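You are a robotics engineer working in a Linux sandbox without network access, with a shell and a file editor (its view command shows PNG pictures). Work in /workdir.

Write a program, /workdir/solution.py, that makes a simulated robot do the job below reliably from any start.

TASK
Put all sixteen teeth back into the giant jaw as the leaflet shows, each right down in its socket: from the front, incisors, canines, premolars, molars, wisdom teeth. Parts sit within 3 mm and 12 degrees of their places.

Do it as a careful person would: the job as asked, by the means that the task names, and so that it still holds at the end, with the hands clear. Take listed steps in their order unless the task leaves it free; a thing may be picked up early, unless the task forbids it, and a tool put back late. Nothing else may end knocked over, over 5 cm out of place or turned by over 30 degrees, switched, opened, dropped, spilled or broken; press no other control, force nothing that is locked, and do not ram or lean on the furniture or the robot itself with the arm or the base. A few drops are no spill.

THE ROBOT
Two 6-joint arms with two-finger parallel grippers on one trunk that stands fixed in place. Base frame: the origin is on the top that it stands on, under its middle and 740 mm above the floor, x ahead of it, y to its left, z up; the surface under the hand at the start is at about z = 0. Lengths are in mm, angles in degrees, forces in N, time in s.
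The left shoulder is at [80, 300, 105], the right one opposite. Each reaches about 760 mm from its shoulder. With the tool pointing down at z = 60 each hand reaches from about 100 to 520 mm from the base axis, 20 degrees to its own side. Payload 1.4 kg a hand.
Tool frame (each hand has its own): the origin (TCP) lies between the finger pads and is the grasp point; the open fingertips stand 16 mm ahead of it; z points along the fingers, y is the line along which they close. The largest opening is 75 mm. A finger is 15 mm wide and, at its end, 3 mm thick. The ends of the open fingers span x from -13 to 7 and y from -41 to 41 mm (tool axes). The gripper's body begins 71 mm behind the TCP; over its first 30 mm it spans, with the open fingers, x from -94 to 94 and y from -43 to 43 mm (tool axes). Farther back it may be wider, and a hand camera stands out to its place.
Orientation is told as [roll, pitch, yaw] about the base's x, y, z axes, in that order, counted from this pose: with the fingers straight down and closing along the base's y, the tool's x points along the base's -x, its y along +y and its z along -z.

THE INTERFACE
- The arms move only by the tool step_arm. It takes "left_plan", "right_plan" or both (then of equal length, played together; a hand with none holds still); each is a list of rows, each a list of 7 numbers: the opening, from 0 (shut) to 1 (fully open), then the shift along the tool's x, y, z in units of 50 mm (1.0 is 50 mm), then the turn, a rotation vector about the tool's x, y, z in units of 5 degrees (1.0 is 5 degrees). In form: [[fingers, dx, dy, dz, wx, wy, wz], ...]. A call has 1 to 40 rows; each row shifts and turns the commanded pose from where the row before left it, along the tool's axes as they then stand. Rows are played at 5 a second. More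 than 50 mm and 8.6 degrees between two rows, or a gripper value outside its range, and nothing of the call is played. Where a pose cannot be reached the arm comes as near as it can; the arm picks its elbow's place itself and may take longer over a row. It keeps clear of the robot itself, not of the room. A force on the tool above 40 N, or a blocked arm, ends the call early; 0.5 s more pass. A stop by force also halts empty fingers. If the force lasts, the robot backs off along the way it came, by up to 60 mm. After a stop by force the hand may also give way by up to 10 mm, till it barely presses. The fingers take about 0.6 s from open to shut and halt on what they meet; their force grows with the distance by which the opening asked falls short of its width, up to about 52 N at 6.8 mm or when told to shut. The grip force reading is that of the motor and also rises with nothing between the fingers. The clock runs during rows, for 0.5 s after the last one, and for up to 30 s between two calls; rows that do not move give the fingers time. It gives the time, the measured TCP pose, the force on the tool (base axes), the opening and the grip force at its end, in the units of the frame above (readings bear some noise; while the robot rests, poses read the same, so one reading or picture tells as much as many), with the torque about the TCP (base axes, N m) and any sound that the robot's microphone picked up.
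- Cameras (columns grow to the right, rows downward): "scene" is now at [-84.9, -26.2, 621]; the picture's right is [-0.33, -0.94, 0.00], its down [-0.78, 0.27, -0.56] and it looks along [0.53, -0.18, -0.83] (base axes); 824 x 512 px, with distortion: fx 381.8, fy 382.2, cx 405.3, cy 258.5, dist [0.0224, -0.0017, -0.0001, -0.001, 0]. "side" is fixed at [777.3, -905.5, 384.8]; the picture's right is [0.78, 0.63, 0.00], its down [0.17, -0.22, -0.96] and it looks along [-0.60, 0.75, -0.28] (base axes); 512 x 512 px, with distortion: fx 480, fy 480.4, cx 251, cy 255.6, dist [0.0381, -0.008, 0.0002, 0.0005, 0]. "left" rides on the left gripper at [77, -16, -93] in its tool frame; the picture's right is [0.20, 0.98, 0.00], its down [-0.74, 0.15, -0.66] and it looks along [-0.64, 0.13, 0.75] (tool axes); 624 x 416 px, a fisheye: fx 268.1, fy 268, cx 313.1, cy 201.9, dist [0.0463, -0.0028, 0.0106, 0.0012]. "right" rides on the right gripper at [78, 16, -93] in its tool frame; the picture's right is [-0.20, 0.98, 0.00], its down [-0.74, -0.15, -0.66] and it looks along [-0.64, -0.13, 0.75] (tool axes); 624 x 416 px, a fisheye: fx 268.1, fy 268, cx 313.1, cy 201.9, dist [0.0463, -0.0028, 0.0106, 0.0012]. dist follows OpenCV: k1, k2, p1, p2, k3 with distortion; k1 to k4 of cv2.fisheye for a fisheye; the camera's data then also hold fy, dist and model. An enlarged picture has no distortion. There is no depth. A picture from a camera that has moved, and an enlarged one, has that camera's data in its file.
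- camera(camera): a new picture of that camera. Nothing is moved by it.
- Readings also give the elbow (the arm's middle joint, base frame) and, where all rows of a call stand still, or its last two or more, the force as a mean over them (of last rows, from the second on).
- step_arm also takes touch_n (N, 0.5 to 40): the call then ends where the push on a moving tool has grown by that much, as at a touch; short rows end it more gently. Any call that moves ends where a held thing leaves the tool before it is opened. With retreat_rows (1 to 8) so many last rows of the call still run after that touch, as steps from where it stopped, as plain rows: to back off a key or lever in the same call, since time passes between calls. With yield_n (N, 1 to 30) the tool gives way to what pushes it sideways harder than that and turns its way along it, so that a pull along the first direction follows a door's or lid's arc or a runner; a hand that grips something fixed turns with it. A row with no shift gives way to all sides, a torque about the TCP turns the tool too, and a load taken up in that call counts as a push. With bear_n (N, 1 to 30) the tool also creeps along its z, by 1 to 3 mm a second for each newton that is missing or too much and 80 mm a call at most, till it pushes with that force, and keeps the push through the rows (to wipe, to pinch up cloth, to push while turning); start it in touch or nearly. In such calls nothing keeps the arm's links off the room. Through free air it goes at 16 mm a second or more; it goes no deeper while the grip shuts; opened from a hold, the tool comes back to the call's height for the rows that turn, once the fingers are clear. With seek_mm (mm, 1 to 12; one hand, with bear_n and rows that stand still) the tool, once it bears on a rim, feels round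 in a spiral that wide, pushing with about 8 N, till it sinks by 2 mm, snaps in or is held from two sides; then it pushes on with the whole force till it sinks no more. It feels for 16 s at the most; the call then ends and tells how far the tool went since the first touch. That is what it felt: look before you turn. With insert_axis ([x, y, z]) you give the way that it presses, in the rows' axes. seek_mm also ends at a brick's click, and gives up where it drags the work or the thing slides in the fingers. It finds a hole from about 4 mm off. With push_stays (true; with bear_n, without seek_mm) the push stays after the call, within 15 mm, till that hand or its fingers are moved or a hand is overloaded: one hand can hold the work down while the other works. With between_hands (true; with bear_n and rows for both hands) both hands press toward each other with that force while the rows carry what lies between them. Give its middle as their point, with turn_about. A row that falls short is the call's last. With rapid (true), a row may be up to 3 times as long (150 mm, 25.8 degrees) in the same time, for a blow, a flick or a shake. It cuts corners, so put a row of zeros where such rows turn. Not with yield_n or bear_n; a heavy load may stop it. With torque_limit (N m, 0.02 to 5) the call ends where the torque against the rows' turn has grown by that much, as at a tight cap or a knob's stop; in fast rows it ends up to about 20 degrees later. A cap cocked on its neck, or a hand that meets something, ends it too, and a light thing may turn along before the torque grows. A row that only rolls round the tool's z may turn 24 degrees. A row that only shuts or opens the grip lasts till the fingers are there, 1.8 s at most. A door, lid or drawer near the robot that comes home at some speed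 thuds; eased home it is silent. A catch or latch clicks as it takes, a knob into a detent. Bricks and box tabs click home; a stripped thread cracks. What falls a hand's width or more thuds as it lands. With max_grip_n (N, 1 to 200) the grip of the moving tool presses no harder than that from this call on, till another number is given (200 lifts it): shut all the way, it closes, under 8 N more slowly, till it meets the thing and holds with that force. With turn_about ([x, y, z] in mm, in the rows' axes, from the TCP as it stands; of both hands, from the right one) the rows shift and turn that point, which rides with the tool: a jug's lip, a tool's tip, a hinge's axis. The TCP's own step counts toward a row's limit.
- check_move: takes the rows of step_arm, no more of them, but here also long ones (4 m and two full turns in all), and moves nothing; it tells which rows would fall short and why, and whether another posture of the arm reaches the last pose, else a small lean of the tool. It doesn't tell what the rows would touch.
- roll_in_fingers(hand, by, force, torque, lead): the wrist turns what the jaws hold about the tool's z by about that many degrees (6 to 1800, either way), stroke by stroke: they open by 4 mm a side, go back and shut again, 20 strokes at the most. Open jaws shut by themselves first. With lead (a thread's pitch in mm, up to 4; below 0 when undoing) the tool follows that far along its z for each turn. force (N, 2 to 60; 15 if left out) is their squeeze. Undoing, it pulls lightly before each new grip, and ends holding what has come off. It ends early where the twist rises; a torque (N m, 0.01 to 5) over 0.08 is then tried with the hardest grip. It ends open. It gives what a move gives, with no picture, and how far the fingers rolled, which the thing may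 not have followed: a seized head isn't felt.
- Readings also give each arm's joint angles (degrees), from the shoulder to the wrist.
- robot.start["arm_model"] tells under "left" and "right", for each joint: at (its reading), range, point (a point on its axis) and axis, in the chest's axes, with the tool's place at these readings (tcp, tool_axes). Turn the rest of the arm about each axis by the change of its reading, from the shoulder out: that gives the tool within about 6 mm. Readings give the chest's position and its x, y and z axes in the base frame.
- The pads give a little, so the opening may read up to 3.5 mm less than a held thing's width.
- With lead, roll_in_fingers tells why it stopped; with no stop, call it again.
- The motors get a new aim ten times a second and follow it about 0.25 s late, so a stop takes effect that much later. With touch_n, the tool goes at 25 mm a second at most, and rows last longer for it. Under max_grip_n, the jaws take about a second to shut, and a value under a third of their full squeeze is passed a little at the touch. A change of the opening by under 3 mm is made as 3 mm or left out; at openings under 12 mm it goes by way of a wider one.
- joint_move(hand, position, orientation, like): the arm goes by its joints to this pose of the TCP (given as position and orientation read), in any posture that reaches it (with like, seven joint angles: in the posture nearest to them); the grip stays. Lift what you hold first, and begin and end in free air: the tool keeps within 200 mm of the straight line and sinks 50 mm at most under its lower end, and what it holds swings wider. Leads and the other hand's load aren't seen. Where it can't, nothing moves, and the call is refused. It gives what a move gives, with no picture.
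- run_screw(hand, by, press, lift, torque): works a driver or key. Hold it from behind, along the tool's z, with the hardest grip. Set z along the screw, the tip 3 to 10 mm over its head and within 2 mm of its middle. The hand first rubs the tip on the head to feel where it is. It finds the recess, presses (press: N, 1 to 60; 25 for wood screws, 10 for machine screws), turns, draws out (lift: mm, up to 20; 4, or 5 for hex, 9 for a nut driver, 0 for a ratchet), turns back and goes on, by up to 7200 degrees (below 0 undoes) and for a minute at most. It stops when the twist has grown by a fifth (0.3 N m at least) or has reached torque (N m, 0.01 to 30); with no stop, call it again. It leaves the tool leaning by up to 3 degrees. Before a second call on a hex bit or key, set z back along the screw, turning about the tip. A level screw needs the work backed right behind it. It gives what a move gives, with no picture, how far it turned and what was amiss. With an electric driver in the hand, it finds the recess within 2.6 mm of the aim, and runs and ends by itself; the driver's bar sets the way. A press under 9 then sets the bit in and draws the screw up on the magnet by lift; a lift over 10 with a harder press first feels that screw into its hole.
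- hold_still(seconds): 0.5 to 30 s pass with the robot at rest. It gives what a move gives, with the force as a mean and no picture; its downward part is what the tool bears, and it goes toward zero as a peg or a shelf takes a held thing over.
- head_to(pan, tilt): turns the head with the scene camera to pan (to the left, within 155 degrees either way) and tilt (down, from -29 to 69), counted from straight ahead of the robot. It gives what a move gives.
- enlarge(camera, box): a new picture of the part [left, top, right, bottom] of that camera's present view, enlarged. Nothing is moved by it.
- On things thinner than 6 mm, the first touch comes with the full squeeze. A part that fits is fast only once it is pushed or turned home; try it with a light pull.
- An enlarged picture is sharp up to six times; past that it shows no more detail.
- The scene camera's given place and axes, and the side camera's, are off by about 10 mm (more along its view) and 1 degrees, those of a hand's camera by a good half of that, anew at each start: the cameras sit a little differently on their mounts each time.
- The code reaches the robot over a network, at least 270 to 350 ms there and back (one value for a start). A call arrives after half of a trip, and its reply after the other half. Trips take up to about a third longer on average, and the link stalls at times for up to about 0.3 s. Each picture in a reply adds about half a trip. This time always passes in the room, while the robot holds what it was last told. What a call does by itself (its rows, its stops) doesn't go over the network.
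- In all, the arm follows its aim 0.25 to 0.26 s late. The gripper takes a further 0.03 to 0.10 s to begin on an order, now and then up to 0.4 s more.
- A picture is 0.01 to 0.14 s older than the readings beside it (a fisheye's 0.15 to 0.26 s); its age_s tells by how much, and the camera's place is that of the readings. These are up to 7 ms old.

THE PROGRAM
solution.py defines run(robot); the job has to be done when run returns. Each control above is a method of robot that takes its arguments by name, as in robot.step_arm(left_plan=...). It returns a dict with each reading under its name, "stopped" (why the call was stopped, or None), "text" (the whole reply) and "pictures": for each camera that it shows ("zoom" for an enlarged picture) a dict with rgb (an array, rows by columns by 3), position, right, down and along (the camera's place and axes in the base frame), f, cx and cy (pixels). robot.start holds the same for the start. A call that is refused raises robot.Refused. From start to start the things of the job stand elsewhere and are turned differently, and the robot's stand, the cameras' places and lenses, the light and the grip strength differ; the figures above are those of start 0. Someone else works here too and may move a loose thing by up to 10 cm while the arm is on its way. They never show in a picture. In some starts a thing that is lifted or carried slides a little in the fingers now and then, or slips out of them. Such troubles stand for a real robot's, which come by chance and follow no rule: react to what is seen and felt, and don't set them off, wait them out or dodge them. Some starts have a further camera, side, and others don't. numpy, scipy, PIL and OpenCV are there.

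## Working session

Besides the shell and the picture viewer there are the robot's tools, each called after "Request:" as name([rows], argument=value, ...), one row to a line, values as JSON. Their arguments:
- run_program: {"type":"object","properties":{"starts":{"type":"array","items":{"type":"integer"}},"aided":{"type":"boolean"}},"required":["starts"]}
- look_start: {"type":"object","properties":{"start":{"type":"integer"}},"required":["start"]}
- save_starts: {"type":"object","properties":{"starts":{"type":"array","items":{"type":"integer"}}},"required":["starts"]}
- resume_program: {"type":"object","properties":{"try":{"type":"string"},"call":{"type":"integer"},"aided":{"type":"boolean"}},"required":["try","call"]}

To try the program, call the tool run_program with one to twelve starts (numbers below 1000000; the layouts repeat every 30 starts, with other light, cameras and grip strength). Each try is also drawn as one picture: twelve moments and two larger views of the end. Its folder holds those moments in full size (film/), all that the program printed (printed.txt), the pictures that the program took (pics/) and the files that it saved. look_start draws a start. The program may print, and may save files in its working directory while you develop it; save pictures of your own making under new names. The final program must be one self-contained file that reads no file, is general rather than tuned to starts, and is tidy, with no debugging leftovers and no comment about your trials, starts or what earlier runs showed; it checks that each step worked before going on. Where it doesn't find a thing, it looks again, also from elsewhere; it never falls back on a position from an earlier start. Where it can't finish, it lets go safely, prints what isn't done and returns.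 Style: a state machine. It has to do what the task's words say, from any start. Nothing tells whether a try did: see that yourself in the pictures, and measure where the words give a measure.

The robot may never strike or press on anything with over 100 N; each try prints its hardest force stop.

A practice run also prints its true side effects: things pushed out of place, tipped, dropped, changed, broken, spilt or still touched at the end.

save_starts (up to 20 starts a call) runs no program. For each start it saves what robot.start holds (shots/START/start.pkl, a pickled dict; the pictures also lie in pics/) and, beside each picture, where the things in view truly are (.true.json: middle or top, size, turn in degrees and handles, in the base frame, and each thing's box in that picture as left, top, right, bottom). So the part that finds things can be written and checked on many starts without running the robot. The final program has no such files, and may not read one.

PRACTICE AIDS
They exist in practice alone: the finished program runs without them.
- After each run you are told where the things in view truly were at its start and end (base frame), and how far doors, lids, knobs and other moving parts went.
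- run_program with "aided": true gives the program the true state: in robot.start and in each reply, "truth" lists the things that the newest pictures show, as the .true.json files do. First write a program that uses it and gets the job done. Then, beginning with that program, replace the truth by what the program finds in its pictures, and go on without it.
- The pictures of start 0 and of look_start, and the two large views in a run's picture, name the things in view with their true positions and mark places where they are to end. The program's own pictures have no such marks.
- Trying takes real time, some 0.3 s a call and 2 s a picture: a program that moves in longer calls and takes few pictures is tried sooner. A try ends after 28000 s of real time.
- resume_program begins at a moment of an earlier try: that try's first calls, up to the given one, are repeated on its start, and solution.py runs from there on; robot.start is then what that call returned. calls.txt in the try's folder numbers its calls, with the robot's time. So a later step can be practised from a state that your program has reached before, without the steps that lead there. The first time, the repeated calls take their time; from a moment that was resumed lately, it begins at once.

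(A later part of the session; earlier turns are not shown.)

```bash
cd /workdir/dev; cat src/c_vision.py src/d_things.py
```

```text
# ------------------------------------------------------------------------------------------ vision

CHANNELS = {
    'white': lambda red, green, blue: np.minimum(np.minimum(red, green), blue),
    'plain': lambda red, green, blue: -np.maximum(red - np.maximum(green, blue), blue - red).clip(0),
    'tan': lambda red, green, blue: 1.5 * (np.minimum(red, green) - blue),
    'blue': lambda red, green, blue: 1.5 * (blue - red),
    'dark': lambda red, green, blue: -(red + green + blue) / 3,
}
# For each look, the channels that are higher inside the outline than outside, each with how much an
# edge the other way round counts. The first one serves for the coarse search.
LOOKS = {
    'crown': (('white', 0.0), ('plain', 0.0)),
    'shaded crown': (('white', 0.8), ('plain', 0.0)),
    'root': (('tan', 0.0),),
    'hole': (('dark', 0.3),),
    'rack': (('blue', 0.5),),
    'finger': (('dark', 0.3),),
}
CLEAR_EDGE = 0.08

Outline = namedtuple('Outline', 'points pixels normals part')
Match = namedtuple('Match', 'pose covariance support seen found')


def sample(image, pixels):
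    pixels = np.asarray(pixels, np.float32)
    return cv2.remap(image, pixels[..., 0], pixels[..., 1], cv2.INTER_LINEAR, borderMode=cv2.BORDER_CONSTANT)


def in_front(points, nearest=25.0):
    """The corners of what lies before the camera of a convex piece."""
    ahead = points[:, 2] > nearest
    front, back = points[ahead], points[~ahead]
    if len(front) * len(back) > 64:
        return front
    share = (front[:, None, 2:] - nearest) / (front[:, None, 2:] - back[:, 2:])
    return np.vstack([front, (front[:, None] + share * (back - front[:, None])).reshape(-1, 3)])


class Picture:
    """An enlarged, hence undistorted, picture."""

    def __init__(self, data):
        self.rgb = cv2.GaussianBlur(data['rgb'].astype(np.float32), (0, 0), 0.8)
        self.shape = self.rgb.shape[:2]
        self.focal, self.centre = data['f'], np.array([data['cx'], data['cy']]) - 0.5
        axes = np.array([data['right'], data['down'], data['along']], float).T
        self.pose = frame(Rotation.from_matrix(axes).as_matrix(), data['position'])
        self.light = cv2.GaussianBlur(self.rgb.mean(axis=2), (0, 0), 4) + 15
        self.channels = {name: channel(*cv2.split(self.rgb)) for name, channel in CHANNELS.items()}

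    def project(self, points):
        return self.focal * points[..., :2] / np.maximum(points[..., 2:], 1) + self.centre

    def on_plane(self, pixels, height, camera):
        flat = (np.asarray(pixels, float) - self.centre) / self.focal
        rays = np.concatenate([flat, np.ones_like(flat[..., :1])], axis=-1) @ camera[:3, :3].T
        return camera[:3, 3] + rays * (height - camera[2, 3]) / np.minimum(rays[..., 2:], -1e-3)

    def motion(self, pose, points):
        """How the points' pixels move with each of the six freedoms of the thing at this pose."""
        seen = apply(pose, points)
        local = np.concatenate([np.broadcast_to(np.eye(3), (len(points), 3, 3)),
                                np.cross(np.eye(3), points[:, None])], axis=1) @ pose[:3, :3].T
        depth = seen[:, None, 2:]
        return self.focal * (local[..., :2] - seen[:, None, :2] * local[..., 2:] / depth) / depth

    def paint(self, pose, parts):
        """The number of the part that shows at each pixel; the parts are listed from back to front."""
        labels, hulls = np.full(self.shape, -1, np.int16), {}
        for number, part in enumerate(parts):
            points = in_front(apply(pose, part.points))
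            if len(points) > 2:
                points = points[cv2.convexHull(self.project(points).astype(np.float32), returnPoints=False)[:, 0]]
                cv2.fillConvexPoly(labels, np.round(self.project(points) * 8).astype(np.int32), number, shift=3)
                hulls[number] = points
        return labels, hulls

    def trace(self, pose, parts, spacing=4.0):
        """Points along the parts' outlines, as far as these should show."""
        labels, hulls = self.paint(pose, parts)
        pieces = [(np.zeros((0, 3)), np.zeros((0, 2)), np.zeros(0, int))]
        for number, corners in hulls.items():
            if parts[number].look:
                following = np.roll(corners, -1, axis=0)
                sides = self.project(following) - self.project(corners)
                lengths = np.linalg.norm(sides, axis=1) + 1e-9
                ends = np.cumsum(lengths)
                along = np.arange(spacing / 2, ends[-1], spacing)
                side = np.searchsorted(ends, along)
                rest = ((ends[side] - along) / lengths[side])[:, None]
                first, second = rest / corners[side, 2:], (1 - rest) / following[side, 2:]
                points = (first * corners[side] + second * following[side]) / (first + second)
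                normals = sides[side, ::-1] * [1, -1] / lengths[side, None]
                pieces.append((points, normals, np.full(len(side), number)))
        points, normals, part = (np.concatenate(column) for column in zip(*pieces))
        pixels = self.project(points)
        keep = ((pixels > 6) & (pixels < np.array(self.shape[::-1]) - 7)).all(axis=1)
        points, pixels, normals, part = points[keep], pixels[keep], normals[keep], part[keep]
        inner, outer = (labels[tuple(np.round(pixels + step * normals).astype(int).T[::-1])] for step in (-2.5, 4))
        looks = np.array([str(part.look) for part in parts] + [''])
        keep = (inner == part) & (outer < part) & (looks[outer] != looks[part]) & (looks[outer] != 'None')
        return Outline(apply(inverse(pose), points[keep]), pixels[keep], normals[keep], part[keep])

    def edges(self, outline, parts, reach):
        """For each outline point: the way along its normal to the best edge, and how clear that is."""
        steps = np.arange(-reach - 2, reach + 2.01, 0.5)
        across = outline.normals[:, None, ::-1] * [1, -1]
        lines = outline.pixels[:, None] + steps[:, None] * outline.normals[:, None]
        lines = np.clip(lines, 1, np.array(self.shape[::-1]) - 2)
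        slopes = np.zeros((len(lines), len(steps) - 4))
        looks = np.array([str(part.look) for part in parts])[outline.part]
        for look in set(looks):
            mine = looks == look
            for name, reverse in LOOKS[look]:
                profile = sum(sample(self.channels[name], lines[mine] + k * across[mine]) for k in (-1, 0, 1)) / 3
                slope = profile[:, :-4] - profile[:, 4:]
                slopes[mine] = np.hypot(slopes[mine], np.maximum(slope, -reverse * slope))
        slopes /= sample(self.light, outline.pixels[:, None])
        before, peak, after = slopes[:, :-2], slopes[:, 1:-1], slopes[:, 2:]
        steps, rows = steps[3:-3], np.arange(len(lines))
        merit = np.where((peak >= before) & (peak > after), np.sqrt(peak), 0) * np.exp(-0.7 * (steps / reach) ** 2)
        best = merit.argmax(axis=1)
        before, peak, after = before[rows, best], peak[rows, best], after[rows, best]
        offsets = steps[best] + 0.25 * (before - after) / np.minimum(before - 2 * peak + after, -1e-9)
        clear = np.clip(1.25 * peak / CLEAR_EDGE - 0.25, 0, 1) * (merit[rows, best] > 0)
        return np.where(clear > 0, offsets, 0), clear

    def flow(self, name, blur):
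        """The way in which a channel falls, at half size and at most of unit length."""
        channel = cv2.GaussianBlur(cv2.pyrDown(self.channels[name]), (0, 0), blur / 2)
        slope = -np.dstack(np.gradient(channel)[::-1]) * blur / cv2.pyrDown(self.light)[..., None]
        return slope / np.sqrt((slope ** 2).sum(axis=2, keepdims=True) + CLEAR_EDGE ** 2)


def guess_poses(picture, pose, covariance, parts, cover, count=4):
    """A coarse search: the few changes of the pose that lay the outlines best onto the picture's edges."""
    outline = picture.trace(pose, parts, spacing=9)
    if len(outline.part) < 8:
        return []
    motion = picture.motion(pose, outline.points)
    root = np.linalg.cholesky(covariance)
    along = np.einsum('nij,nj->ni', motion, outline.normals) @ root
    gains, ways = np.linalg.eigh(along.T @ along / len(along))
    gains, ways = np.sqrt(np.maximum(gains, 1e-9)), root @ ways
    if gains[-1] < 1.5:
        return []
    free = (picture.paint(np.eye(4), cover)[0] < 0)[::2, ::2, None]
    looks = np.array([str(part.look) for part in parts])[outline.part]
    random = np.random.default_rng(0)
    seeds, scatter, draws = np.zeros((1, 6)), np.full(6, 1.25), 8000
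    for blur in np.geomspace(np.clip(gains[-1] / 5, 2, 8), 2, 4):
        tried = np.repeat(seeds, draws // len(seeds), axis=0)
        tried = np.vstack([seeds, tried + random.standard_normal(tried.shape) * scatter])
        score = -0.002 * len(looks) * (tried ** 2).sum(axis=1)
        for look in set(looks):
            mine, (name, reverse) = looks == look, LOOKS[look][0]
            shifts = (tried @ ways.T) @ motion[mine].transpose(1, 0, 2).reshape(6, -1)
            flow = sample(picture.flow(name, blur) * free, (outline.pixels[mine] + shifts.reshape(len(tried), -1, 2)) / 2)
            agreement = np.einsum('tnk,nk->tn', flow, outline.normals[mine].astype(np.float32))
            score += (np.maximum(agreement, -reverse * agreement) ** 2).sum(axis=1)
        seeds = []
        while len(seeds) < (3 * count if draws > 3000 else count) and score.max() > -np.inf:
            seeds.append(tried[score.argmax()])
            score[np.linalg.norm((tried - seeds[-1]) * gains, axis=1) < 1.5 * blur] = -np.inf
        seeds, scatter, draws = np.array(seeds), np.minimum(0.6, 0.5 * blur / gains), 3000
    return list(seeds @ ways.T)


def refine(picture, pose, covariance, model, cover, change, reaches=(7, 5, 3, 2, 2)):
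    """Draws the model's outlines onto the nearest edges, weighed against the expected pose."""
    prior = information = np.linalg.inv(covariance)
    for reach in reaches:
        now = pose @ twist(change)
        parts = model(now)
        outline = picture.trace(now, parts + moved(inverse(now), cover))
        if len(outline.part) < 8:
            return Match(pose, covariance, 0.0, np.zeros(len(parts)), np.zeros(len(parts)))
        offsets, clear = picture.edges(outline, parts, reach)
        slopes = np.einsum('nij,nj->ni', picture.motion(now, outline.points), outline.normals)
        seen = np.bincount(outline.part, minlength=len(parts))
        slack = np.array([part.slack for part in parts])[outline.part]
        slack = np.hypot(slack * picture.focal / apply(now, outline.points)[:, 2], 0.3)
        trust = clear / slack ** 2 * np.minimum(6 / seen[outline.part], 0.25)
        width, step = np.maximum(reach / 2.5, 1.5 * slack), np.zeros(6)
        for _ in range(4):
            weights = trust / (1 + ((offsets - slopes @ step) / width) ** 2)
            information = prior + slopes.T @ (slopes * weights[:, None])
            step = np.linalg.solve(information, slopes.T @ (weights * offsets) - prior @ change)
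        change = untwist(twist(change) @ twist(step))
    agreeing = clear * np.exp(-0.5 * ((offsets - slopes @ step) / width) ** 2)
    return Match(pose @ twist(change), np.linalg.inv(information), agreeing.mean(), seen,
                 np.bincount(outline.part, agreeing, len(parts)))


def match(picture, pose, covariance, model, cover=()):
    """Finds a thing near its expected pose in the camera's frame.

    model(pose) lists the thing's parts from back to front; cover lists, in the camera's frame,
    what stands before it.
    """
    cover = covers(cover)
    changes = [np.zeros(6)] + guess_poses(picture, pose, covariance, model(pose), cover)
    prior = np.linalg.inv(covariance)

    def merit(found):
        change = untwist(inverse(pose) @ found.pose)
        return found.found.sum() / (found.seen.sum() + 20) - 0.002 * change @ prior @ change

    return max((refine(picture, pose, covariance, model, cover, change) for change in changes), key=merit)


# ------------------------------------------------------------------------------------------ things


class Tooth:
    """A tooth, with its pose on its holder: the jaw, a rack or the table."""

    def __init__(self, kind, holder, pose):
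        self.kind, self.holder, self.pose = kind, holder, pose
        self.site = None

    def parts(self):
        return [Part(self.kind.root, 'root', 0.15), Part(self.kind.crown, 'shaded crown', 0.15)]


class Site:
    """A socket of the jaw or a hole of a rack."""

    def __init__(self, holder, pose, kind):
        self.holder, self.pose, self.kind = holder, pose, kind
        self.tooth = None


class Holder:
    """Something flat that holds teeth. Its estimated pose is kept up to date by the Estimator."""

    def __init__(self, pose):
        self.pose = self.surveyed = pose
        self.sites, self.loose = [], []

    def teeth(self):
        return [site.tooth for site in self.sites if site.tooth] + self.loose

    def body(self):
        return []

    def slabs(self):
        return []

    def parts(self, view, without=None):
        """All that a camera should see of it, from back to front."""
        eye = inverse(view)[:3, 3]
        parts = self.body() + [Part(apply(site.pose, site.kind.rim), 'hole', 0.15)
                               for site in self.sites if site.kind and not site.tooth]
        for tooth in sorted(self.teeth(), key=lambda tooth: -np.linalg.norm((tooth.pose[:3, 3] - eye)[:2])):
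            sure = tooth.site and tooth is not without
            parts += moved(tooth.pose, [Part(tooth.kind.crown, 'crown', 0.3)] if sure else covers(tooth.parts()))
        return parts


class Jaw(Holder):
    def __init__(self, pose):
        super().__init__(pose)
        self.sites = [Site(self, placed(x, side * y, 0, -90 - side * turn), kind)
                      for kind, x, y, turn in ARCH for side in (-1, 1)]

    def slabs(self):
        return [np.vstack([apply(site.pose, box((-24, 24), (-20, 20), [0])) for site in self.sites])]

    def backdrop(self):
        """The space behind the jaw that is left to the leaflet, as a slope made of steps."""
        return [box((102 + 0.36 * z, 260), (-420, 520), [z + 8 - GUM_HEIGHT]) for z in range(0, 300, 8)]


class Rack(Holder):
    def __init__(self, pose):
        super().__init__(pose)
        self.sites = [Site(self, placed(x, y, 0, -90), None) for x, y in RACK_HOLES]

    def slabs(self):
        return [box(*((-half, half) for half in RACK_HALF), [0])]

    def body(self):
        return [Part(box(*((-half, half) for half in RACK_HALF), (-RACK_HEIGHT, 0)), 'rack', 0.4)]


class Relief:
    """How high things stand at each square millimetre of the work top."""

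    CORNER = np.array([-100, -900])

    def __init__(self, slabs):
        self.heights = np.zeros((1700, 900), np.float32)
        for points in sorted(slabs, key=lambda points: points[:, 2].max()):
            hull = cv2.convexHull(np.round(points[:, :2] - self.CORNER).astype(np.int32))
            cv2.fillConvexPoly(self.heights, hull, float(points[:, 2].max()))

    def gap(self, points):
        """The least height of the points over what lies under them."""
        cells = np.clip(np.round(points[:, :2] - self.CORNER).astype(int), 0, np.array(self.heights.shape[::-1]) - 1)
        return (points[:, 2] - self.heights[cells[:, 1], cells[:, 0]]).min()


def hand_points(opening):
    """Points all over the side of the gripper that may touch something, in the tool's frame."""
    points = [box(np.linspace(-94, 94, 24), np.linspace(-43, 43, 12), (-71, -101))]
    for z in np.r_[16:-12:-3, -14:-70:-6]:
        thickness = np.interp(-z, [-section[0] for section in FINGER], [section[4] for section in FINGER])
        back = max(-5 - 1.15 * (16 - z), -94)
        across = opening / 2 + np.linspace(0, thickness, 3)
        points.append(box(np.linspace(back, 7, int((7 - back) / 4) + 2), np.r_[across, -across], [z]))
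    return np.vstack(points)
```

```bash
cd /workdir/dev; cat src/e_arm.py src/f_survey.py
```

```text
# -------------------------------------------------------------------------------------------- arms


class Chain:
    """The joints of an arm; angles are in rad."""

    def __init__(self, model, chest):
        self.used = [i for i, axis in enumerate(model['axis']) if np.any(axis)]
        self.rest = np.array(model['at'])[self.used] * DEG
        self.low, self.high = np.array(model['range'])[self.used].T * DEG
        self.points = apply(chest, model['point'])[self.used]
        self.axes = np.array(model['axis'])[self.used] @ chest[:3, :3].T
        self.axes /= np.linalg.norm(self.axes, axis=1, keepdims=True)
        self.tool = chest @ frame(Rotation.from_matrix(np.array(model['tool_axes']).T).as_matrix(), model['tcp'])

    def links(self, angles):
        poses = [np.eye(4)]
        for axis, point, angle in zip(self.axes, self.points, angles - self.rest):
            turn = spin(axis * angle)
            poses.append(poses[-1] @ frame(turn, point - turn @ point))
        return np.array(poses)

    def forward(self, angles):
        return self.links(angles)[-1] @ self.tool

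    def bearing(self, position):
        way = position - self.points[0]
        return np.arctan2(way[1], way[0])

    def solve(self, goal, margin=0.0):
        """The joint angles for a pose, within the ranges less a margin, and whether they reach it."""
        low, high = self.low + margin * DEG, self.high - margin * DEG
        bearing = self.bearing(goal[:3, 3])
        roll = (bearing - heading(goal) * DEG + np.pi) % (2 * np.pi) - np.pi
        angles = np.clip([bearing, 0.4, 1.5, 1.1, np.pi / 2, roll], low, high)
        scale, last = np.array([1, 1, 1, 200, 200, 200]), np.inf
        for count in range(30):
            links = self.links(angles)
            pose = links[-1] @ self.tool
            error = scale * np.r_[goal[:3, 3] - pose[:3, 3], unspin(goal[:3, :3] @ pose[:3, :3].T)]
            miss = np.linalg.norm(error)
            if miss < 0.3 or (count > 3 and miss > 0.97 * last):
                break
            axes = np.einsum('nij,nj->ni', links[:-1, :3, :3], self.axes)
            points = np.einsum('nij,nj->ni', links[:-1, :3, :3], self.points) + links[:-1, :3, 3]
            slopes = np.hstack([np.cross(axes, pose[:3, 3] - points), axes]) * scale
            step = np.linalg.solve(slopes @ slopes.T + 25 * np.eye(6), slopes @ error)
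            angles, last = np.clip(angles + step * min(1, 0.4 / np.abs(step).max()), low, high), miss
        return angles, miss < 1


def between(start, goal, share):
    """A pose on the way; the hand swings round by the front, where its wrist can follow."""
    yaws = heading(start), heading(goal)
    first, last = (placed(yaw=-yaw)[:3, :3] @ pose[:3, :3] for yaw, pose in zip(yaws, (start, goal)))
    turn = placed(yaw=yaws[0] + share * (yaws[1] - yaws[0]))[:3, :3] @ first @ spin(share * unspin(first.T @ last))
    return frame(turn, start[:3, 3] + share * (goal[:3, 3] - start[:3, 3]))


def apart(first, second):
    change = untwist(inverse(first) @ second)
    return np.linalg.norm(change[:3]), np.linalg.norm(change[3:]) / DEG


class Arm:
    """Moves one arm. All its poses are as the motors read them, not as they truly are."""

    def __init__(self, robot, name):
        self.robot, self.name = robot, name
        start = robot.start
        self.chain = Chain(start['arm_model'][name], frame(np.array(start['chest axes']).T, start['chest position']))
        self.read(start)
        self.aim, self.opening = self.pose, FULL_OPENING
        self.travelled = 0.0
        self.told_mount = self.mount = None

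    def read(self, reply):
        turn = Rotation.from_euler('xyz', reply[self.name + '_orientation'], degrees=True).as_matrix()
        self.pose = frame(turn, reply[self.name + '_position']) @ DOWNWARD
        self.angles = np.array(reply[self.name + '_joint angles'])[self.chain.used] * DEG
        self.width = reply[self.name + '_grip_width']

    def play(self, aims, **options):
        """Sends the arm through the aims, a row for each; tells why it was stopped, if it was."""
        for first in range(0, len(aims), 40):
            rows, before = [], self.pose
            for aim in aims[first:first + 40]:
                step = untwist(inverse(self.aim) @ aim)
                rows.append([self.opening / FULL_OPENING, *(step[:3] / 50).tolist(), *(step[3:] / DEG / 5).tolist()])
                self.aim = aim
            reply = self.robot.step_arm(**{self.name + '_plan': rows}, **options)
            self.read(reply)
            self.travelled += np.dot(apart(before, self.pose), (1, 2.5))
            if reply['stopped']:
                self.aim = self.pose
                return reply['stopped']
        return None

    def line(self, start, goal, stride):
        shift, turn = apart(start, goal)
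        turn = max(turn, abs(heading(goal) - heading(start)))
        count = int(max(shift / stride, turn / 6.5)) + 1
        return [between(start, goal, (k + 1) / count) for k in range(count)]

    def move(self, *goals, stride=28, **options):
        """Goes through the goals on straight lines and comes to rest."""
        aims = []
        for start, goal in zip((self.aim,) + goals, goals):
            aims += self.line(start, goal, stride)
        return self.play(aims + aims[-1:], **options)

    def glide(self, goal, reach=9.0, tolerance=0.9, tries=3, **options):
        """Goes straight to the goal in short calls, each making up for the soft joints' error so far."""
        offset = np.r_[self.aim[:3, 3] - self.pose[:3, 3], unspin(self.aim[:3, :3] @ self.pose[:3, :3].T)]
        for point in self.line(self.pose, goal, reach)[:-1] + [goal] * (tries + 1):
            aim = frame(spin(offset[3:]) @ point[:3, :3], point[:3, 3] + offset[:3])
            stopped = self.move(aim, stride=4, **options)
            if stopped:
                return stopped
            error = np.r_[point[:3, 3] - self.pose[:3, 3], unspin(point[:3, :3] @ self.pose[:3, :3].T)]
            offset = np.clip(offset + error * [0.8, 0.8, 0.7, 0.5, 0.5, 0.5], -LARGEST_OFFSET, LARGEST_OFFSET)
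            if point is goal and np.linalg.norm(error[:3]) < tolerance:
                break
        return None

    def set_fingers(self, opening, rows=3, **options):
        self.opening = float(np.clip(opening, 0, FULL_OPENING))
        return self.play([self.aim] * rows, **options)

    def within_reach(self, pose):
        """The pose, with the fingers tipped away from the shoulder as far as the wrist needs it."""
        bearing = self.chain.bearing(pose[:3, 3])
        for angle in range(0, 41, 4):
            turn = spin(np.array([np.sin(bearing), -np.cos(bearing), 0]) * angle * DEG)
            tipped = frame(turn @ pose[:3, :3], pose[:3, 3])
            if self.chain.solve(tipped, margin=1.5)[1]:
                return tipped
        return pose

    def look(self, view):
        """A picture from the hand's camera; its place also renews the arm's reading."""
        picture = Picture(self.robot.enlarge(camera=self.name, box=list(view))['pictures']['zoom'])
        if self.told_mount is None:
            self.told_mount = inverse(self.pose) @ picture.pose
        self.pose = picture.pose @ inverse(self.told_mount)
        return picture

    def fingers(self):
        """The fingers' pieces in the tool's frame: those behind a held tooth, and those before it."""
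        behind, before = [], []
        for side in (-1, 1):
            pieces = [Part(points, 'finger', 0.15) for points in finger_pieces(self.width, side)]
            (before if side * (self.told_mount if self.mount is None else self.mount)[1, 3] > self.width / 2
             else behind).extend(pieces)
        return behind, before


LARGEST_OFFSET = np.r_[7, 7, 8, np.full(3, 2 * DEG)]


class Estimator:
    """A Kalman filter for the errors of the arms' readings and of the holders' surveyed poses.

    An arm's errors are an offset of each joint, an offset of the tool, and a passing one that
    fades as the arm moves on.
    """

    ARM = np.r_[np.full(6, 2 * DEG), np.full(3, 2.0), np.full(3, 1.2 * DEG)]
    PASSING = np.r_[np.full(3, 1.0), np.full(3, 0.3 * DEG)]
    HOLDER = np.r_[5, 5, 1.0, 0.3 * DEG, 0.3 * DEG, 1.2 * DEG]
    SHARED_SHIFT = 14.0

    def __init__(self, arms, holders):
        self.holders, self.slots, deviations = holders, {}, []
        for owner in [*arms, *holders]:
            mine = np.r_[self.ARM, self.PASSING] if owner in arms else self.HOLDER
            self.slots[owner] = len(deviations) + np.arange(len(mine))
            deviations.extend(mine)
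        self.state, self.covariance = np.zeros(len(deviations)), np.diag(np.square(deviations))
        for axis in (0, 1):
            shared = [self.slots[holder][axis] for holder in holders]
            self.covariance[np.ix_(shared, shared)] += self.SHARED_SHIFT ** 2

    def true_pose(self, arm, pose, angles, state=None):
        errors = (self.state if state is None else state)[self.slots[arm]]
        bend = arm.chain.forward(angles + errors[:6]) @ inverse(arm.chain.forward(angles))
        return bend @ pose @ twist(errors[6:12] + errors[12:])

    def tool(self, arm):
        return self.true_pose(arm, arm.pose, arm.angles)

    def reading(self, arm, goal):
        """What the arm will read when its tool is truly at the goal."""
        pose = goal
        for _ in range(3):
            pose = pose @ inverse(self.true_pose(arm, pose, arm.chain.solve(pose)[0])) @ goal
        return pose

    def holder_pose(self, holder, state):
        if holder not in self.slots:
            return holder.pose
        errors = state[self.slots[holder]]
        return frame(spin(errors[3:]) @ holder.surveyed[:3, :3], holder.surveyed[:3, 3] + errors[:3])

    def view(self, arm, holder, state):
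        return inverse(self.true_pose(arm, arm.pose, arm.angles, state) @ arm.mount) @ self.holder_pose(holder, state)

    def expect(self, arm, holder):
        """The holder's pose as the hand's camera should see it, its covariance, and its slopes."""
        passing, kept = self.slots[arm][12:], np.exp(-arm.travelled / 250 - 0.03)
        arm.travelled = 0.0
        self.state[passing] *= kept
        self.covariance[passing] *= kept
        self.covariance[:, passing] *= kept
        self.covariance[passing, passing] += (1 - kept ** 2) * self.PASSING ** 2
        view = self.view(arm, holder, self.state)
        slopes = jacobian(lambda state: untwist(inverse(view) @ self.view(arm, holder, state)), self.state)
        return view, slopes @ self.covariance @ slopes.T, slopes

    def learn(self, arm, holder, expected, found):
        _, covariance, slopes = expected
        gain = self.covariance @ slopes.T @ np.linalg.inv(covariance)
        for _ in range(3):
            self.state = self.state + gain @ untwist(inverse(self.view(arm, holder, self.state)) @ found.pose)
        self.covariance = self.covariance - gain @ (covariance - found.covariance) @ gain.T
        for other in self.holders:
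            other.pose = self.holder_pose(other, self.state)


# ------------------------------------------------------------------------------------------ survey

MAP_CORNER, MAP_SIZE, MAP_CELL = np.array([40.0, -760.0]), (290, 640), 2.0


def plan_view(picture, height):
    """The picture laid onto a level plane, with its colour cast taken out."""
    cells = np.dstack(np.meshgrid(*map(np.arange, MAP_SIZE)))
    points = np.dstack([MAP_CORNER + MAP_CELL * cells, np.full(cells.shape[:2], height)])
    rgb = sample(picture.rgb, picture.project(apply(inverse(picture.pose), points)))
    return rgb / np.median(rgb[rgb.any(axis=2)], axis=0) + 0.05


def likely_places(mask, pieces, height, turns, count):
    """The poses at which a shape made of convex pieces covers the mask best."""
    places = []
    for yaw in turns:
        shape = np.zeros((181, 181), np.float32)
        for points in pieces:
            corners = apply(placed(yaw=yaw), points)[:, :2] / MAP_CELL + 90
            cv2.fillConvexPoly(shape, cv2.convexHull(np.round(corners).astype(np.int32)), 1.0)
        around = cv2.dilate(shape, np.ones((25, 25))) - cv2.dilate(shape, np.ones((7, 7)))
        score = cv2.filter2D(mask.astype(np.float32), -1, shape / shape.sum() - around / around.sum(),
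                             borderType=cv2.BORDER_CONSTANT)
        for _ in range(count):
            _, best, _, cell = cv2.minMaxLoc(score)
            places.append((best, placed(*(MAP_CORNER + MAP_CELL * np.array(cell)), height, yaw)))
            cv2.circle(score, cell, 50, -1.0, -1)
    chosen = []
    for best, pose in sorted(places, key=lambda place: -place[0]):
        if best > 0.25 and all(apart(pose, other)[0] > 130 for other in chosen):
            chosen.append(pose)
    return chosen[:count]


def jaw_places(picture):
    red, green, blue = np.moveaxis(plan_view(picture, GUM_HEIGHT - 10), 2, 0)
    gum = [apply(site.pose, box((-20, 20), (-17, 17), [0])) for site in Jaw(np.eye(4)).sites]
    return likely_places((red > 1.35 * green) & (red > 1.2 * blue) & (blue > 0.8 * green), gum, GUM_HEIGHT,
                         range(-180, 180, 6), 3)


def rack_places(picture):
    red, green, blue = np.moveaxis(plan_view(picture, RACK_HEIGHT / 2), 2, 0)
    return likely_places((blue > 1.3 * red) & (green > 1.1 * red), Rack(np.eye(4)).slabs(), RACK_HEIGHT,
                         range(-90, 90, 6), 4)


def view_box(picture, points):
    """The part of a picture to enlarge so that it shows these points."""
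    pixels = picture.project(apply(inverse(picture.pose), points))
    size = np.array(picture.shape[::-1])
    low = np.clip(pixels.min(axis=0), 0, size - 20)
    return np.r_[low, np.clip(pixels.max(axis=0), low + 20, size)].astype(int).tolist()


def fit_holder(picture, holder, shift, turn):
    """Corrects a holder's pose from a picture of the head camera, keeping its known height."""
    found = match(picture, inverse(picture.pose) @ holder.pose, spread(shift, np.array([1.2, 1.2, turn])), holder.parts)
    pose = picture.pose @ found.pose
    middle = picture.on_plane(picture.project(found.pose[:3, 3]), holder.pose[2, 3], picture.pose)
    holder.pose = holder.surveyed = placed(*middle, heading(pose))
    return found


def fit_crown(picture, view, kind, shift, turn, cover=()):
    crown = [Part(kind.crown, 'crown', 0.15)]
    return match(picture, view, spread(shift, turn), lambda pose: crown, cover)


def survey_rack(picture, rack):
    """Finds out which kind of tooth stands in each hole; tells whether this is a rack at all."""
    found = fit_holder(picture, rack, 8, 4)
    if found.support < 0.4:
        return False
    for shift in (2.5, 1.0):
        for site in rack.sites:
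            fits = [fit_crown(picture, found.pose @ site.pose, kind, shift, 1.0).support for kind in KINDS]
            site.kind = KINDS[np.argmax(fits)] if max(fits) > 0.5 else None
            site.tooth = site.kind and Tooth(site.kind, rack, site.pose)
            if site.tooth:
                site.tooth.site = site
        found = fit_holder(picture, rack, 6, 1.5)
    return len(rack.teeth()) > 1
```

```bash
cd /workdir/dev; cat src/g_plan.py src/h_job.py
```

```text
# ---------------------------------------------------------------------------------------- planning

TIP_GAP = 2.0
SPARE_OPENING = 16.0
RELEASE_OPENING = 9.0
USUAL_LEANS = (-10, -15, -5, 0, -20)

# One carry: the arm, the tool's pose in the tooth's frame, and the site that the tooth goes to.
Hop = namedtuple('Hop', 'arm grip site')


def grip_pose(turn, lean):
    """The tool's pose in a tooth's frame, with the fingertips just over the foot of the crown."""
    pose = placed(yaw=turn, pitch=lean) @ DOWNWARD
    pad = apply(pose, [0, 0, 12])
    lowest = apply(pose, box(FINGER[0][1:3], [0], [FINGER[0][0]]))[:, 2].min()
    return placed(-pad[0], -pad[1], TIP_GAP - lowest) @ pose


def grip_width(kind, grip):
    return np.ptp(kind.crown @ grip[:3, 1])


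def in_base(thing):
    return thing.holder.pose @ thing.pose


def relief_of(jaw, holders, without=None):
    slabs = [apply(jaw.pose, step) for step in jaw.backdrop()]
    for holder in holders:
        slabs += [apply(holder.pose, slab) for slab in holder.slabs()]
        for tooth in holder.teeth():
            if tooth is not without:
                rings = tooth.kind.rings
                steps = map(np.vstack, zip(rings, rings[1:])) if tooth.site else (tooth.kind.crown, tooth.kind.root)
                slabs += [apply(in_base(tooth), step) for step in steps]
    return Relief(slabs)


def takes(site, kind):
    """Whether a tooth of this kind stands upright in the site."""
    play = np.subtract(site.kind.hole, kind.hole)
    return play.min() >= 0 and play.max() < 2.4


class Planner:
    """Finds the hand and grip for a carry, and a stop on the way where no hand reaches both ends."""

    def __init__(self, estimator, arms, relief, tooth):
        self.estimator, self.arms, self.relief, self.tooth = estimator, arms, relief, tooth
        self.known = {}

    def fits(self, arm, tool, opening):
        if np.linalg.norm(tool[:2, 3] - arm.chain.points[0, :2]) > 560:
            return False
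        if self.relief.gap(apply(tool, hand_points(opening))) < 0.5:
            return False
        return all(arm.chain.solve(pose, margin=-8)[1] and arm.chain.solve(self.estimator.reading(arm, pose), margin=2)[1]
                   for pose in (raised(tool, ROOT + 8), tool))

    def allows(self, place, arm, style):
        if (place, arm, style) not in self.known:
            grip = grip_pose(*style)
            opening = grip_width(self.tooth.kind, grip) + (SPARE_OPENING if place is self.tooth else RELEASE_OPENING)
            self.known[place, arm, style] = self.fits(arm, in_base(place) @ grip, opening)
        return self.known[place, arm, style]

    def hop(self, start, end, styles):
        for style, arm in itertools.product(styles, self.arms):
            if self.allows(start, arm, style) and self.allows(end, arm, style):
                return Hop(arm, grip_pose(*style), end)
        return None

    def first_hop(self, socket, stops):
        usual = [(turn, lean) for lean in USUAL_LEANS for turn in (0, 180)]
        direct = self.hop(self.tooth, socket, usual)
        if direct:
            return direct
        for stop in stops:
            first = self.hop(self.tooth, stop, usual)
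            if first and self.hop(stop, socket, usual):
                return first
        return None


# ----------------------------------------------------------------------------------------- the job

WIDE_VIEW = (158, 5, 468, 315)
HELD_VIEW = (228, 75, 398, 245)
FINGER_VIEW = (183, 45, 443, 305)
PARKING = {'left': placed(150, 480, 150, 40) @ DOWNWARD, 'right': placed(170, -590, 150, -50) @ DOWNWARD}
GRIP_FORCE = 25
TOUCH = 14
HEADROOM = 12.0


class Trouble(Exception):
    """A step cannot be done as things stand."""


class Job:
    """The state machine: each state is a method that does one step, checks it and names the next."""

    def __init__(self, robot):
        self.robot = robot
        self.arms = [Arm(robot, 'right'), Arm(robot, 'left')]
        self.parked = set()
        self.jaw, self.racks, self.estimator = None, [], None
        self.table = Holder(np.eye(4))
        self.tooth = self.hop = self.held = None

    def run(self):
        state = self.survey
        while state:
            try:
                state = state()
            except Trouble as trouble:
                print('Stopped:', trouble)
                state = None if state == self.finish else self.finish

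    # Helpers

    def holders(self):
        return [self.jaw, *self.racks, self.table]

    def relief(self, without=None):
        return relief_of(self.jaw, self.holders(), without)

    def park(self, arm):
        if arm not in self.parked:
            lift = max(PARKING[arm.name][2, 3] - arm.pose[2, 3], 0)
            arm.move(arm.within_reach(raised(arm.aim, lift)), PARKING[arm.name])
            self.parked.add(arm)

    def travel(self, arm, goal, carrying=False):
        """Takes the tool over all teeth to a true pose."""
        for other in self.arms:
            if other is not arm:
                self.park(other)
        self.parked.discard(arm)
        start = self.estimator.tool(arm)
        lowest = apply(self.held, [0, 0, -ROOT]) if carrying else np.array([0, 0, 18.0])
        ends = apply(start, lowest), apply(goal, lowest)
        path = np.linspace(*ends, 60)[:, None] + box(*[np.linspace(-40, 40, 17)] * 2, [0])
        path[..., 2] = 0
        relief = relief_of(self.jaw, self.holders(), self.tooth if carrying else None)
        height = min(-relief.gap(path.reshape(-1, 3)), GUM_HEIGHT + CANINE.height) + HEADROOM
        poses = [raised(pose, max(height - end[2], 0)) for pose, end in zip((start, goal), ends)] + [goal]
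        stopped = arm.move(*[arm.within_reach(self.estimator.reading(arm, pose)) for pose in poses])
        return not stopped

    def glide(self, arm, goal, **options):
        return arm.glide(self.estimator.reading(arm, goal), **options)

    def hand_parts(self, arm, carrying=False):
        """The fingers and what they hold, in the camera's frame."""
        behind, before = arm.fingers()
        return moved(inverse(arm.mount), behind + (moved(self.held, self.tooth.parts()) if carrying else []) + before)

    def locate(self, arm, picture, holder, carrying=False, without=None):
        """Corrects the arm's estimate by what the picture shows of a holder; tells by how much."""
        expected = self.estimator.expect(arm, holder)
        before = inverse(holder.pose) @ self.estimator.tool(arm)
        found = match(picture, *expected[:2], lambda view: holder.parts(view, without), self.hand_parts(arm, carrying))
        if found.support < 0.5 or found.found.sum() < 40:
            return None
        self.estimator.learn(arm, holder, expected, found)
        return apart(before, inverse(holder.pose) @ self.estimator.tool(arm))[0]

    def camera(self, arm):
        return self.estimator.tool(arm) @ arm.mount

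    def see_standing(self, arm, picture, tooth, shift, turn):
        """Renews the pose of a tooth in a site; tells whether it was there."""
        view = inverse(self.camera(arm)) @ tooth.holder.pose
        own = view @ tooth.pose
        others = [other for other in tooth.holder.teeth() if other is not tooth
                  and np.linalg.norm(apply(view, other.pose[:3, 3])) < np.linalg.norm(own[:3, 3])]
        cover = [Part(apply(view @ other.pose, other.kind.crown), None, 0) for other in others] + self.hand_parts(arm)
        found = fit_crown(picture, own, tooth.kind, shift, turn, cover)
        if found.support < 0.55 or found.found.sum() < 12:
            return False
        tooth.pose = inverse(view) @ found.pose
        return True

    def see_held(self, arm, picture):
        """Renews the pose of the tooth in the fingers; tells whether it was there."""
        behind, before = arm.fingers()
        tool = inverse(arm.mount)
        pinch = placed(*apply(self.held, [0, 0, self.tooth.kind.waist]))
        for shift, turn in ((0.7, 3), (4, 12)):
            play = carried(spread(np.array([shift, 0.4, shift]), np.array([0.6, 1, 0.6]) * turn), inverse(pinch) @ self.held)
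            found = match(picture, tool @ self.held, play,
                          lambda view: moved(inverse(view) @ tool, covers(behind)) + self.tooth.parts(), moved(tool, before))
            if found.support > 0.6:
                self.held = arm.mount @ found.pose
                return True
        return False

    def grip_holds(self, arm):
        return -4.5 < arm.width - grip_width(self.tooth.kind, inverse(self.held)) < 2.5

    # States

    def survey(self):
        """Finds the jaw, the racks and the teeth with the head camera."""
        for arm in self.arms:
            self.park(arm)
        pan, dip = self.robot.start['head pan, tilt']
        for head in ((pan, dip), (-15, 58), (10, 58), (-40, 58)):
            self.robot.head_to(pan=head[0], tilt=head[1])
            scene = Picture(self.robot.camera(camera='scene')['pictures']['scene'])

            def enlarged(holder):
                corners = apply(holder.pose, box((-120, 120), (-125, 125), [0]))
                return Picture(self.robot.enlarge(camera='scene', box=view_box(scene, corners))['pictures']['zoom'])

            for jaw in map(Jaw, jaw_places(scene)):
                if not self.jaw and fit_holder(enlarged(jaw), jaw, 8, 4).support > 0.5:
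                    self.jaw = jaw
            for rack in map(Rack, rack_places(scene)):
                fresh = all(apart(rack.pose, other.pose)[0] > 130 for other in self.racks)
                if fresh and sum(len(other.teeth()) for other in self.racks) < 16 and survey_rack(enlarged(rack), rack):
                    self.racks.append(rack)
            if self.jaw and sum(len(rack.teeth()) for rack in self.racks) >= 16:
                break
        if not self.jaw or not self.racks:
            raise Trouble('the jaw or the racks were not found')
        self.estimator = Estimator(self.arms, [self.jaw, *self.racks])
        return self.calibrate

    def calibrate(self):
        """Finds where each camera sits on its hand, then how far each arm's readings are off."""
        for arm in self.arms:
            arm.set_fingers(FULL_OPENING)
            picture = arm.look(FINGER_VIEW)
            told = inverse(arm.told_mount)
            found = match(picture, told, carried(spread(5.5, 0.4), told), lambda view: sum(arm.fingers(), []))
            if found.support < 0.55:
                raise Trouble(f'the {arm.name} fingers were not recognised')
            arm.mount = inverse(found.pose)
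        for arm in self.arms[::-1]:
            for holder in [self.jaw, *self.racks]:
                bearing = arm.chain.bearing(holder.pose[:3, 3]) / DEG
                if np.linalg.norm(holder.pose[:2, 3] - arm.chain.points[0, :2]) < 400:
                    for swing in (0, -50, 50):
                        self.travel(arm, placed(*holder.pose[:2, 3], 125, bearing + swing, -10) @ DOWNWARD)
                        self.locate(arm, arm.look(WIDE_VIEW), holder)
        return self.choose

    def choose(self):
        """Takes the frontmost empty socket and finds a tooth and a way for it."""
        socket = next((site for site in self.jaw.sites if not site.tooth), None)
        if not socket:
            return self.finish
        goal = in_base(socket)
        teeth = [tooth for rack in self.racks for tooth in rack.teeth() if tooth.kind is socket.kind]

        def effort(tooth):
            side = apply(inverse(self.jaw.pose), in_base(tooth)[:3, 3])[1] * socket.pose[1, 3]
            return side < 0, apart(in_base(tooth), goal)[0]

        for tooth in sorted(teeth, key=effort):
            stops = [site for rack in self.racks for site in rack.sites
                     if site.kind and not site.tooth and takes(site, tooth.kind)]
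            stops.sort(key=lambda site: (site.kind is not tooth.kind, apart(in_base(site), goal)[0]))
            self.hop = Planner(self.estimator, self.arms, self.relief(tooth), tooth).first_hop(socket, stops)
            if self.hop:
                self.tooth = tooth
                return self.approach
        raise Trouble(f'no way to fetch a {socket.kind.name}')

    def approach(self):
        """Brings the open fingers down round the crown."""
        arm, grip, _ = self.hop
        tooth = self.tooth
        arm.opening = grip_width(tooth.kind, grip) + SPARE_OPENING
        self.travel(arm, raised(in_base(tooth) @ grip, tooth.kind.height + 6))
        for height in (12, 0):
            picture = arm.look(WIDE_VIEW)
            self.locate(arm, picture, tooth.holder)
            if not self.see_standing(arm, picture, tooth, np.array([1, 1, 0.5]), np.array([1, 1, 3])):
                raise Trouble('tooth not seen')
            upright = placed(*in_base(tooth)[:2, 3], in_base(tooth.site)[2, 3], heading(in_base(tooth)))
            self.glide(arm, raised(upright @ grip, height), touch_n=TOUCH, tries=0 if height else 3)
        return self.grasp

    def grasp(self):
        """Shuts the fingers and draws the root straight out."""
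        arm, tooth = self.hop.arm, self.tooth
        arm.set_fingers(0, rows=7, max_grip_n=GRIP_FORCE)
        tool = self.estimator.tool(arm)
        self.held = inverse(tool) @ in_base(tooth)
        self.held[1, 3] -= apply(self.held, [0, 0, tooth.kind.waist])[1]
        if not self.grip_holds(arm):
            raise Trouble('grip failed')
        tooth.site.tooth = None
        self.glide(arm, raised(tool, ROOT + 6), tries=0)
        if not self.grip_holds(arm) or not self.see_held(arm, arm.look(HELD_VIEW)):
            raise Trouble('lost at lift')
        return self.carry

    def over_site(self, height):
        """The tool's pose at which the held tooth stands so high over its seat."""
        return raised(in_base(self.hop.site), height) @ inverse(self.held)

    def carry(self):
        arm, _, site = self.hop
        tallest = max([0] + [tooth.kind.height for tooth in site.holder.teeth()
                             if apart(tooth.pose, site.pose)[0] < 45])
        self.travel(arm, self.over_site(ROOT + tallest + HEADROOM), carrying=True)
        if not self.grip_holds(arm):
            raise Trouble('lost on the way')
        return self.align

    def align(self):
        """Brings the root's tip just over the mouth of the site."""
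        arm, _, site = self.hop
        for _ in range(5):
            picture = arm.look(WIDE_VIEW)
            if not self.see_held(arm, picture):
                raise Trouble('not seen in the hand')
            located = self.locate(arm, picture, site.holder, carrying=True) is not None
            off = inverse(in_base(site)) @ self.estimator.tool(arm) @ self.held
            if located and off[2, 3] < ROOT + 8 and np.linalg.norm(off[:2, 3]) < 2 and tilt(off) < 2.5:
                return self.insert
            if np.linalg.norm(off[:2, 3]) > 3:
                self.glide(arm, self.over_site(off[2, 3]), tries=0)
            self.glide(arm, self.over_site(ROOT + 4), touch_n=TOUCH, tries=0, reach=12)
        raise Trouble('could not align')

    def insert(self):
        """Lowers the tooth to its seat and lets go."""
        arm, _, site = self.hop
        tooth = self.tooth
        self.glide(arm, self.over_site(13), touch_n=TOUCH, tolerance=0.7, reach=6)
        self.glide(arm, self.over_site(0.5), touch_n=TOUCH, tries=1, reach=6)
        off = inverse(in_base(site)) @ self.estimator.tool(arm) @ self.held
        if off[2, 3] > 14:
            raise Trouble('did not go in')
        arm.set_fingers(arm.width + RELEASE_OPENING + 1, rows=4)
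        tooth.holder, tooth.site, tooth.pose, site.tooth = site.holder, site, site.pose, tooth
        self.glide(arm, raised(self.estimator.tool(arm), tooth.kind.height + 4), tries=0, reach=12)
        return self.check

    def check(self):
        """Sees whether the tooth sits right down."""
        arm, tooth = self.hop.arm, self.tooth
        picture = arm.look(WIDE_VIEW)
        self.locate(arm, picture, tooth.holder, without=tooth)
        seen = self.see_standing(arm, picture, tooth, np.array([0.7, 0.7, 4]), np.array([1.5, 1.5, 3]))
        return self.choose

    def finish(self):
        for arm in self.arms:
            self.park(arm)
        return None


def run(robot):
    Job(robot).run()
```

```bash
cd /workdir/dev; cat wrap.py dbg.py ov.py rep.sh ed.py build.py; cat ../solution.py; ls ../runs
```

```text
"""dev wrapper: logs every call and every fit"""
import sys,os,time,pickle,traceback
from dbg import *
G={'n':0,'last':None,'truth':None,'job':None,'fit':0,'t':0}
LOG=[]
class Tap:
    def __init__(s,r): s._r=r;s.start=r.start;s.Refused=r.Refused;G['truth']=r.start.get('truth');LOG.append(('start',{},r.start))
    def __getattr__(s,name):
        f=getattr(s._r,name)
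        def call(**k):
            r=f(**k);G['n']+=1
            if r.get('truth'):G['truth']=r['truth']
            if r.get('time_s'):G['t']=r['time_s']
            r2=dict(r);r2['pictures']={c:dict(p,rgb=cv2.imencode('.jpg',p['rgb'],[cv2.IMWRITE_JPEG_QUALITY,97,cv2.IMWRITE_JPEG_SAMPLING_FACTOR,cv2.IMWRITE_JPEG_SAMPLING_FACTOR_444])[1]) for c,p in (r.get('pictures') or {}).items()}
            LOG.append((name,k,r2))
            return r
        return call
def P(*a): print(f"[{G['n']:4d} {G['t']:6.1f}]",*a,flush=True)
def truth_near(p):
    if not G['truth']:return ''
    t=min(G['truth'],key=lambda t:np.linalg.norm(np.array(t['centre'])-p))
    return f"TRUE {t['name'][:5]} {t['centre']} yaw {t['yaw']} tilt {t['tilt']} foot {t['foot_top_z'][0]}"
def install():
    os.makedirs('ov',exist_ok=True)
    om=m.match;cur={}
    def match(picture,pose,cov,model,cover=()):
        t=time.process_time();r=om(picture,pose,cov,model,cover)
        who=sys._getframe(1).f_code.co_name
        if who=='fit_crown':who=sys._getframe(2).f_code.co_name
        if who=='<listcomp>' or who=='survey_rack':
            return r
        P(f'   {who}: sup {r.support:.2f} n {int(r.seen.sum())} d',dd(m.untwist(m.inverse(pose)@r.pose)),'sd',dd(np.sqrt(np.diag(cov))).round(1),'->',dd(np.sqrt(np.diag(r.covariance))).round(1),f'{time.process_time()-t:.1f}s')
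        if cur.get('pic') is not picture:cur.update(pic=picture,fits=[],n=G['n'])
        cur['fits'].append((r.pose,model(r.pose),list(cover)))
        cv2.imwrite(f"ov/{cur['n']:04d}.jpg",show(picture,*cur['fits'],label=f"{cur['n']} {who} {r.support:.2f}"),[cv2.IMWRITE_JPEG_QUALITY,88])
        LOG.append(('match',dict(n=cur['n'],who=who,pose=pose,cov=cov,parts=[(p.points.astype(np.float32),p.look,p.slack) for p in model(pose)],cover=[p.points.astype(np.float32) for p in cover]),dict(pose=r.pose,support=r.support)))
        return r
    m.match=match
    op=m.Arm.play
    def play(s,aims,**k):
        r=op(s,aims,**k);rep=[e for e in LOG if e[0]=='step_arm'][-1][2]
        if VERB or r:P('      play',s.name[0],len(aims),'pos',s.pose[:3,3].round(1),'lag',(s.pose[:3,3]-aims[-1][:3,3]).round(1),'F',rep[s.name+'_wrist_force'],'w',s.width,rep[s.name+'_grasp_force'],('STOP '+r[:110]) if r else '')
        snd=[l for l in rep['text'].split('\n') if 'sound' in l or 'heard' in l]
        if snd:P('SOUND',snd)
        return r
    m.Arm.play=play
    og=m.Arm.glide
    def glide(s,goal,**k):
        n=G['n'];r=og(s,goal,**k);P('    glide',G['n']-n,'calls, off',(s.pose[:3,3]-goal[:3,3]).round(1),round(m.apart(s.pose,goal)[1],1),'STOP' if r else '');return r
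    m.Arm.glide=glide
    import inspect
    src=inspect.getsource(m.Job);names=[n for n in vars(m.Job) if f'    def {n}(' in src[src.index('# States'):] and len(inspect.signature(getattr(m.Job,n)).parameters)==1]
    for n in names:
        def mk(n,f):
            def g(s):
                G['job']=s;t=time.process_time();r=f(s);x=''
                if n=='survey':
                    x=str([(h.pose[:3,3].round(1).tolist(),round(m.heading(h.pose),1),[t.kind.name[:3] for t in h.teeth()]) for h in [s.jaw]+s.racks])
                elif n=='calibrate': x=str([(h.pose[:3,3].round(1).tolist(),round(m.heading(h.pose),1)) for h in [s.jaw]+s.racks])+str([(s.estimator.state[s.estimator.slots[a]][:6]/m.DEG).round(1) for a in s.arms])
                elif n=='choose' and s.hop and r.__name__!='finish':
                    x=f"=========== {s.tooth.kind.name} {m.in_base(s.tooth)[:3,3].round()} -> {m.in_base(s.hop.site)[:3,3].round()} {s.hop.arm.name} turn {m.heading(s.hop.grip):.0f} lean {180-m.tilt(s.hop.grip):.0f}"
                elif n in('grasp','align','insert') and s.held is not None and s.hop:
                    w=s.estimator.tool(s.hop.arm)@s.held
                    x=f"held vs plan {dd(m.untwist(s.hop.grip@s.held))} w {s.hop.arm.width} "+truth_near(w[:3,3])
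                    if n=='align':x+=f" off {dd(m.untwist(m.inverse(m.in_base(s.hop.site))@w))}"
                elif n=='check' and s.tooth and s.tooth.site:
                    x=f"seat {dd(m.untwist(m.inverse(s.tooth.site.pose)@s.tooth.pose))} "+truth_near(m.in_base(s.tooth)[:3,3])
                P(n,'->',getattr(r,'__name__',r),f'{time.process_time()-t:.1f}s',x);return r
            g.__name__=n;return g
        setattr(m.Job,n,mk(n,getattr(m.Job,n)))
VERB=True
def run(robot,hook=None):
    install();t=time.time()
    try:
        if hook:hook(m)
        m.run(Tap(robot))
    except Exception: traceback.print_exc(file=sys.stdout)
    finally:
        pickle.dump(LOG,open('log.pkl','wb'));P('END real',round(time.time()-t))
import cv2, numpy as np, pickle, glob, json
import main as m
from sheet import sheet
np.set_printoptions(suppress=True,precision=2,linewidth=170)
def show(pic,*fits,gamma=.7,label=None):
    im=(255*(pic.rgb[...,::-1]/255)**gamma).astype(np.uint8).copy()
    for pose,parts,cover in fits:
        o=pic.trace(pose,parts+m.moved(m.inverse(pose),m.covers(cover)))
        if not len(o.part):continue
        off,cl=pic.edges(o,parts,2)
        for u,d,c in zip(o.pixels,off,cl):
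            cv2.circle(im,tuple(np.round(u*8).astype(int)),6,(0,255,0) if c>.5 and abs(d)<1.2 else (0,200,255) if c>.5 else (0,0,255),-1,cv2.LINE_AA,3)
    if label:cv2.putText(im,label,(5,im.shape[0]-8),0,.6,(0,255,255),2)
    return im
def undistort(p,f,centre,size):
    import geo
    U,V=np.meshgrid(np.arange(size[0])+.5,np.arange(size[1])+.5)
    mp=(geo.proj_c(p,np.stack([(U-centre[0])/f,(V-centre[1])/f,U*0+1],-1))-.5).astype(np.float32)
    return dict(rgb=cv2.remap(p['rgb'],mp[...,0],mp[...,1],cv2.INTER_CUBIC),f=f,cx=centre[0],cy=centre[1],**{k:p[k] for k in ('position','right','down','along')})
def dd(v): return np.r_[v[:3],v[3:]/m.DEG]
def loadlog(run):
    d=glob.glob(f'/workdir/runs/{run}*')[0];L=pickle.load(open(d+'/log.pkl','rb'))
    calls=[e for e in L if e[0]!='match'];fits=[e for e in L if e[0]=='match']
    return calls,fits
def getpic(calls,n):
    p=dict(next(iter(calls[n][2]['pictures'].values())));p['rgb']=cv2.imdecode(p['rgb'],1);return m.Picture(p)
def crop(im,c,r,k=3):
    x,y=int(c[0]),int(c[1]);im=cv2.copyMakeBorder(im,r,r,r,r,0)
    return cv2.resize(im[y:y+2*r,x:x+2*r],None,fx=k,fy=k,interpolation=cv2.INTER_CUBIC)
import sys,glob,cv2
from sheet import sheet
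run=glob.glob(f'/workdir/runs/{sys.argv[1]}*')[0];c=int(sys.argv[2]);fs=sorted(glob.glob(run+'/ov/*.jpg'));sel=[]
for a in sys.argv[3:]:
    lo,hi=(a.split('-')+[a])[:2];sel+=[f for f in fs if int(lo)<=int(f[-8:-4])<=int(hi)]
w=min(824,1872//c);sheet([cv2.imread(f) for f in sel[:20]],'/workdir/v/a.jpg',c,w,min(w,624))
#!/bin/bash
# short report
for r in "$@"; do for d in /workdir/runs/$r*; do echo "## $d"; grep -E "choose|check ->|STOP st|Stopped|END|Traceback|Error|SOUND|grasp ->|align ->" $d/printed.txt | cut -c1-200; done; done
def sub(p,*pairs):
    p='/workdir/dev/src/'+[f for f in sorted(__import__('os').listdir('/workdir/dev/src')) if f.startswith(p)][0]
    s=open(p).read()
    for a,b in zip(pairs[::2],pairs[1::2]):
        assert s.count(a)==1,(s.count(a),a)
        s=s.replace(a,b)
    open(p,'w').write(s)
import glob
open('/workdir/dev/main.py','w').write(''.join(open(f).read() for f in sorted(glob.glob('/workdir/dev/src/*.py'))).rstrip()+'\n')
import sys; sys.path.insert(0,'/workdir/dev')
import wrap
def hook(m):
    o=m.Job.check
    def check(s):
        r=o(s)
        return s.finish if len(s.jaw.teeth())>=16 else r
    m.Job.check=check
def run(robot): wrap.run(robot,hook)
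002_start1
004_start0
005_start0
006_start0
007_start3
008_start0
009_start0
010_start0
```

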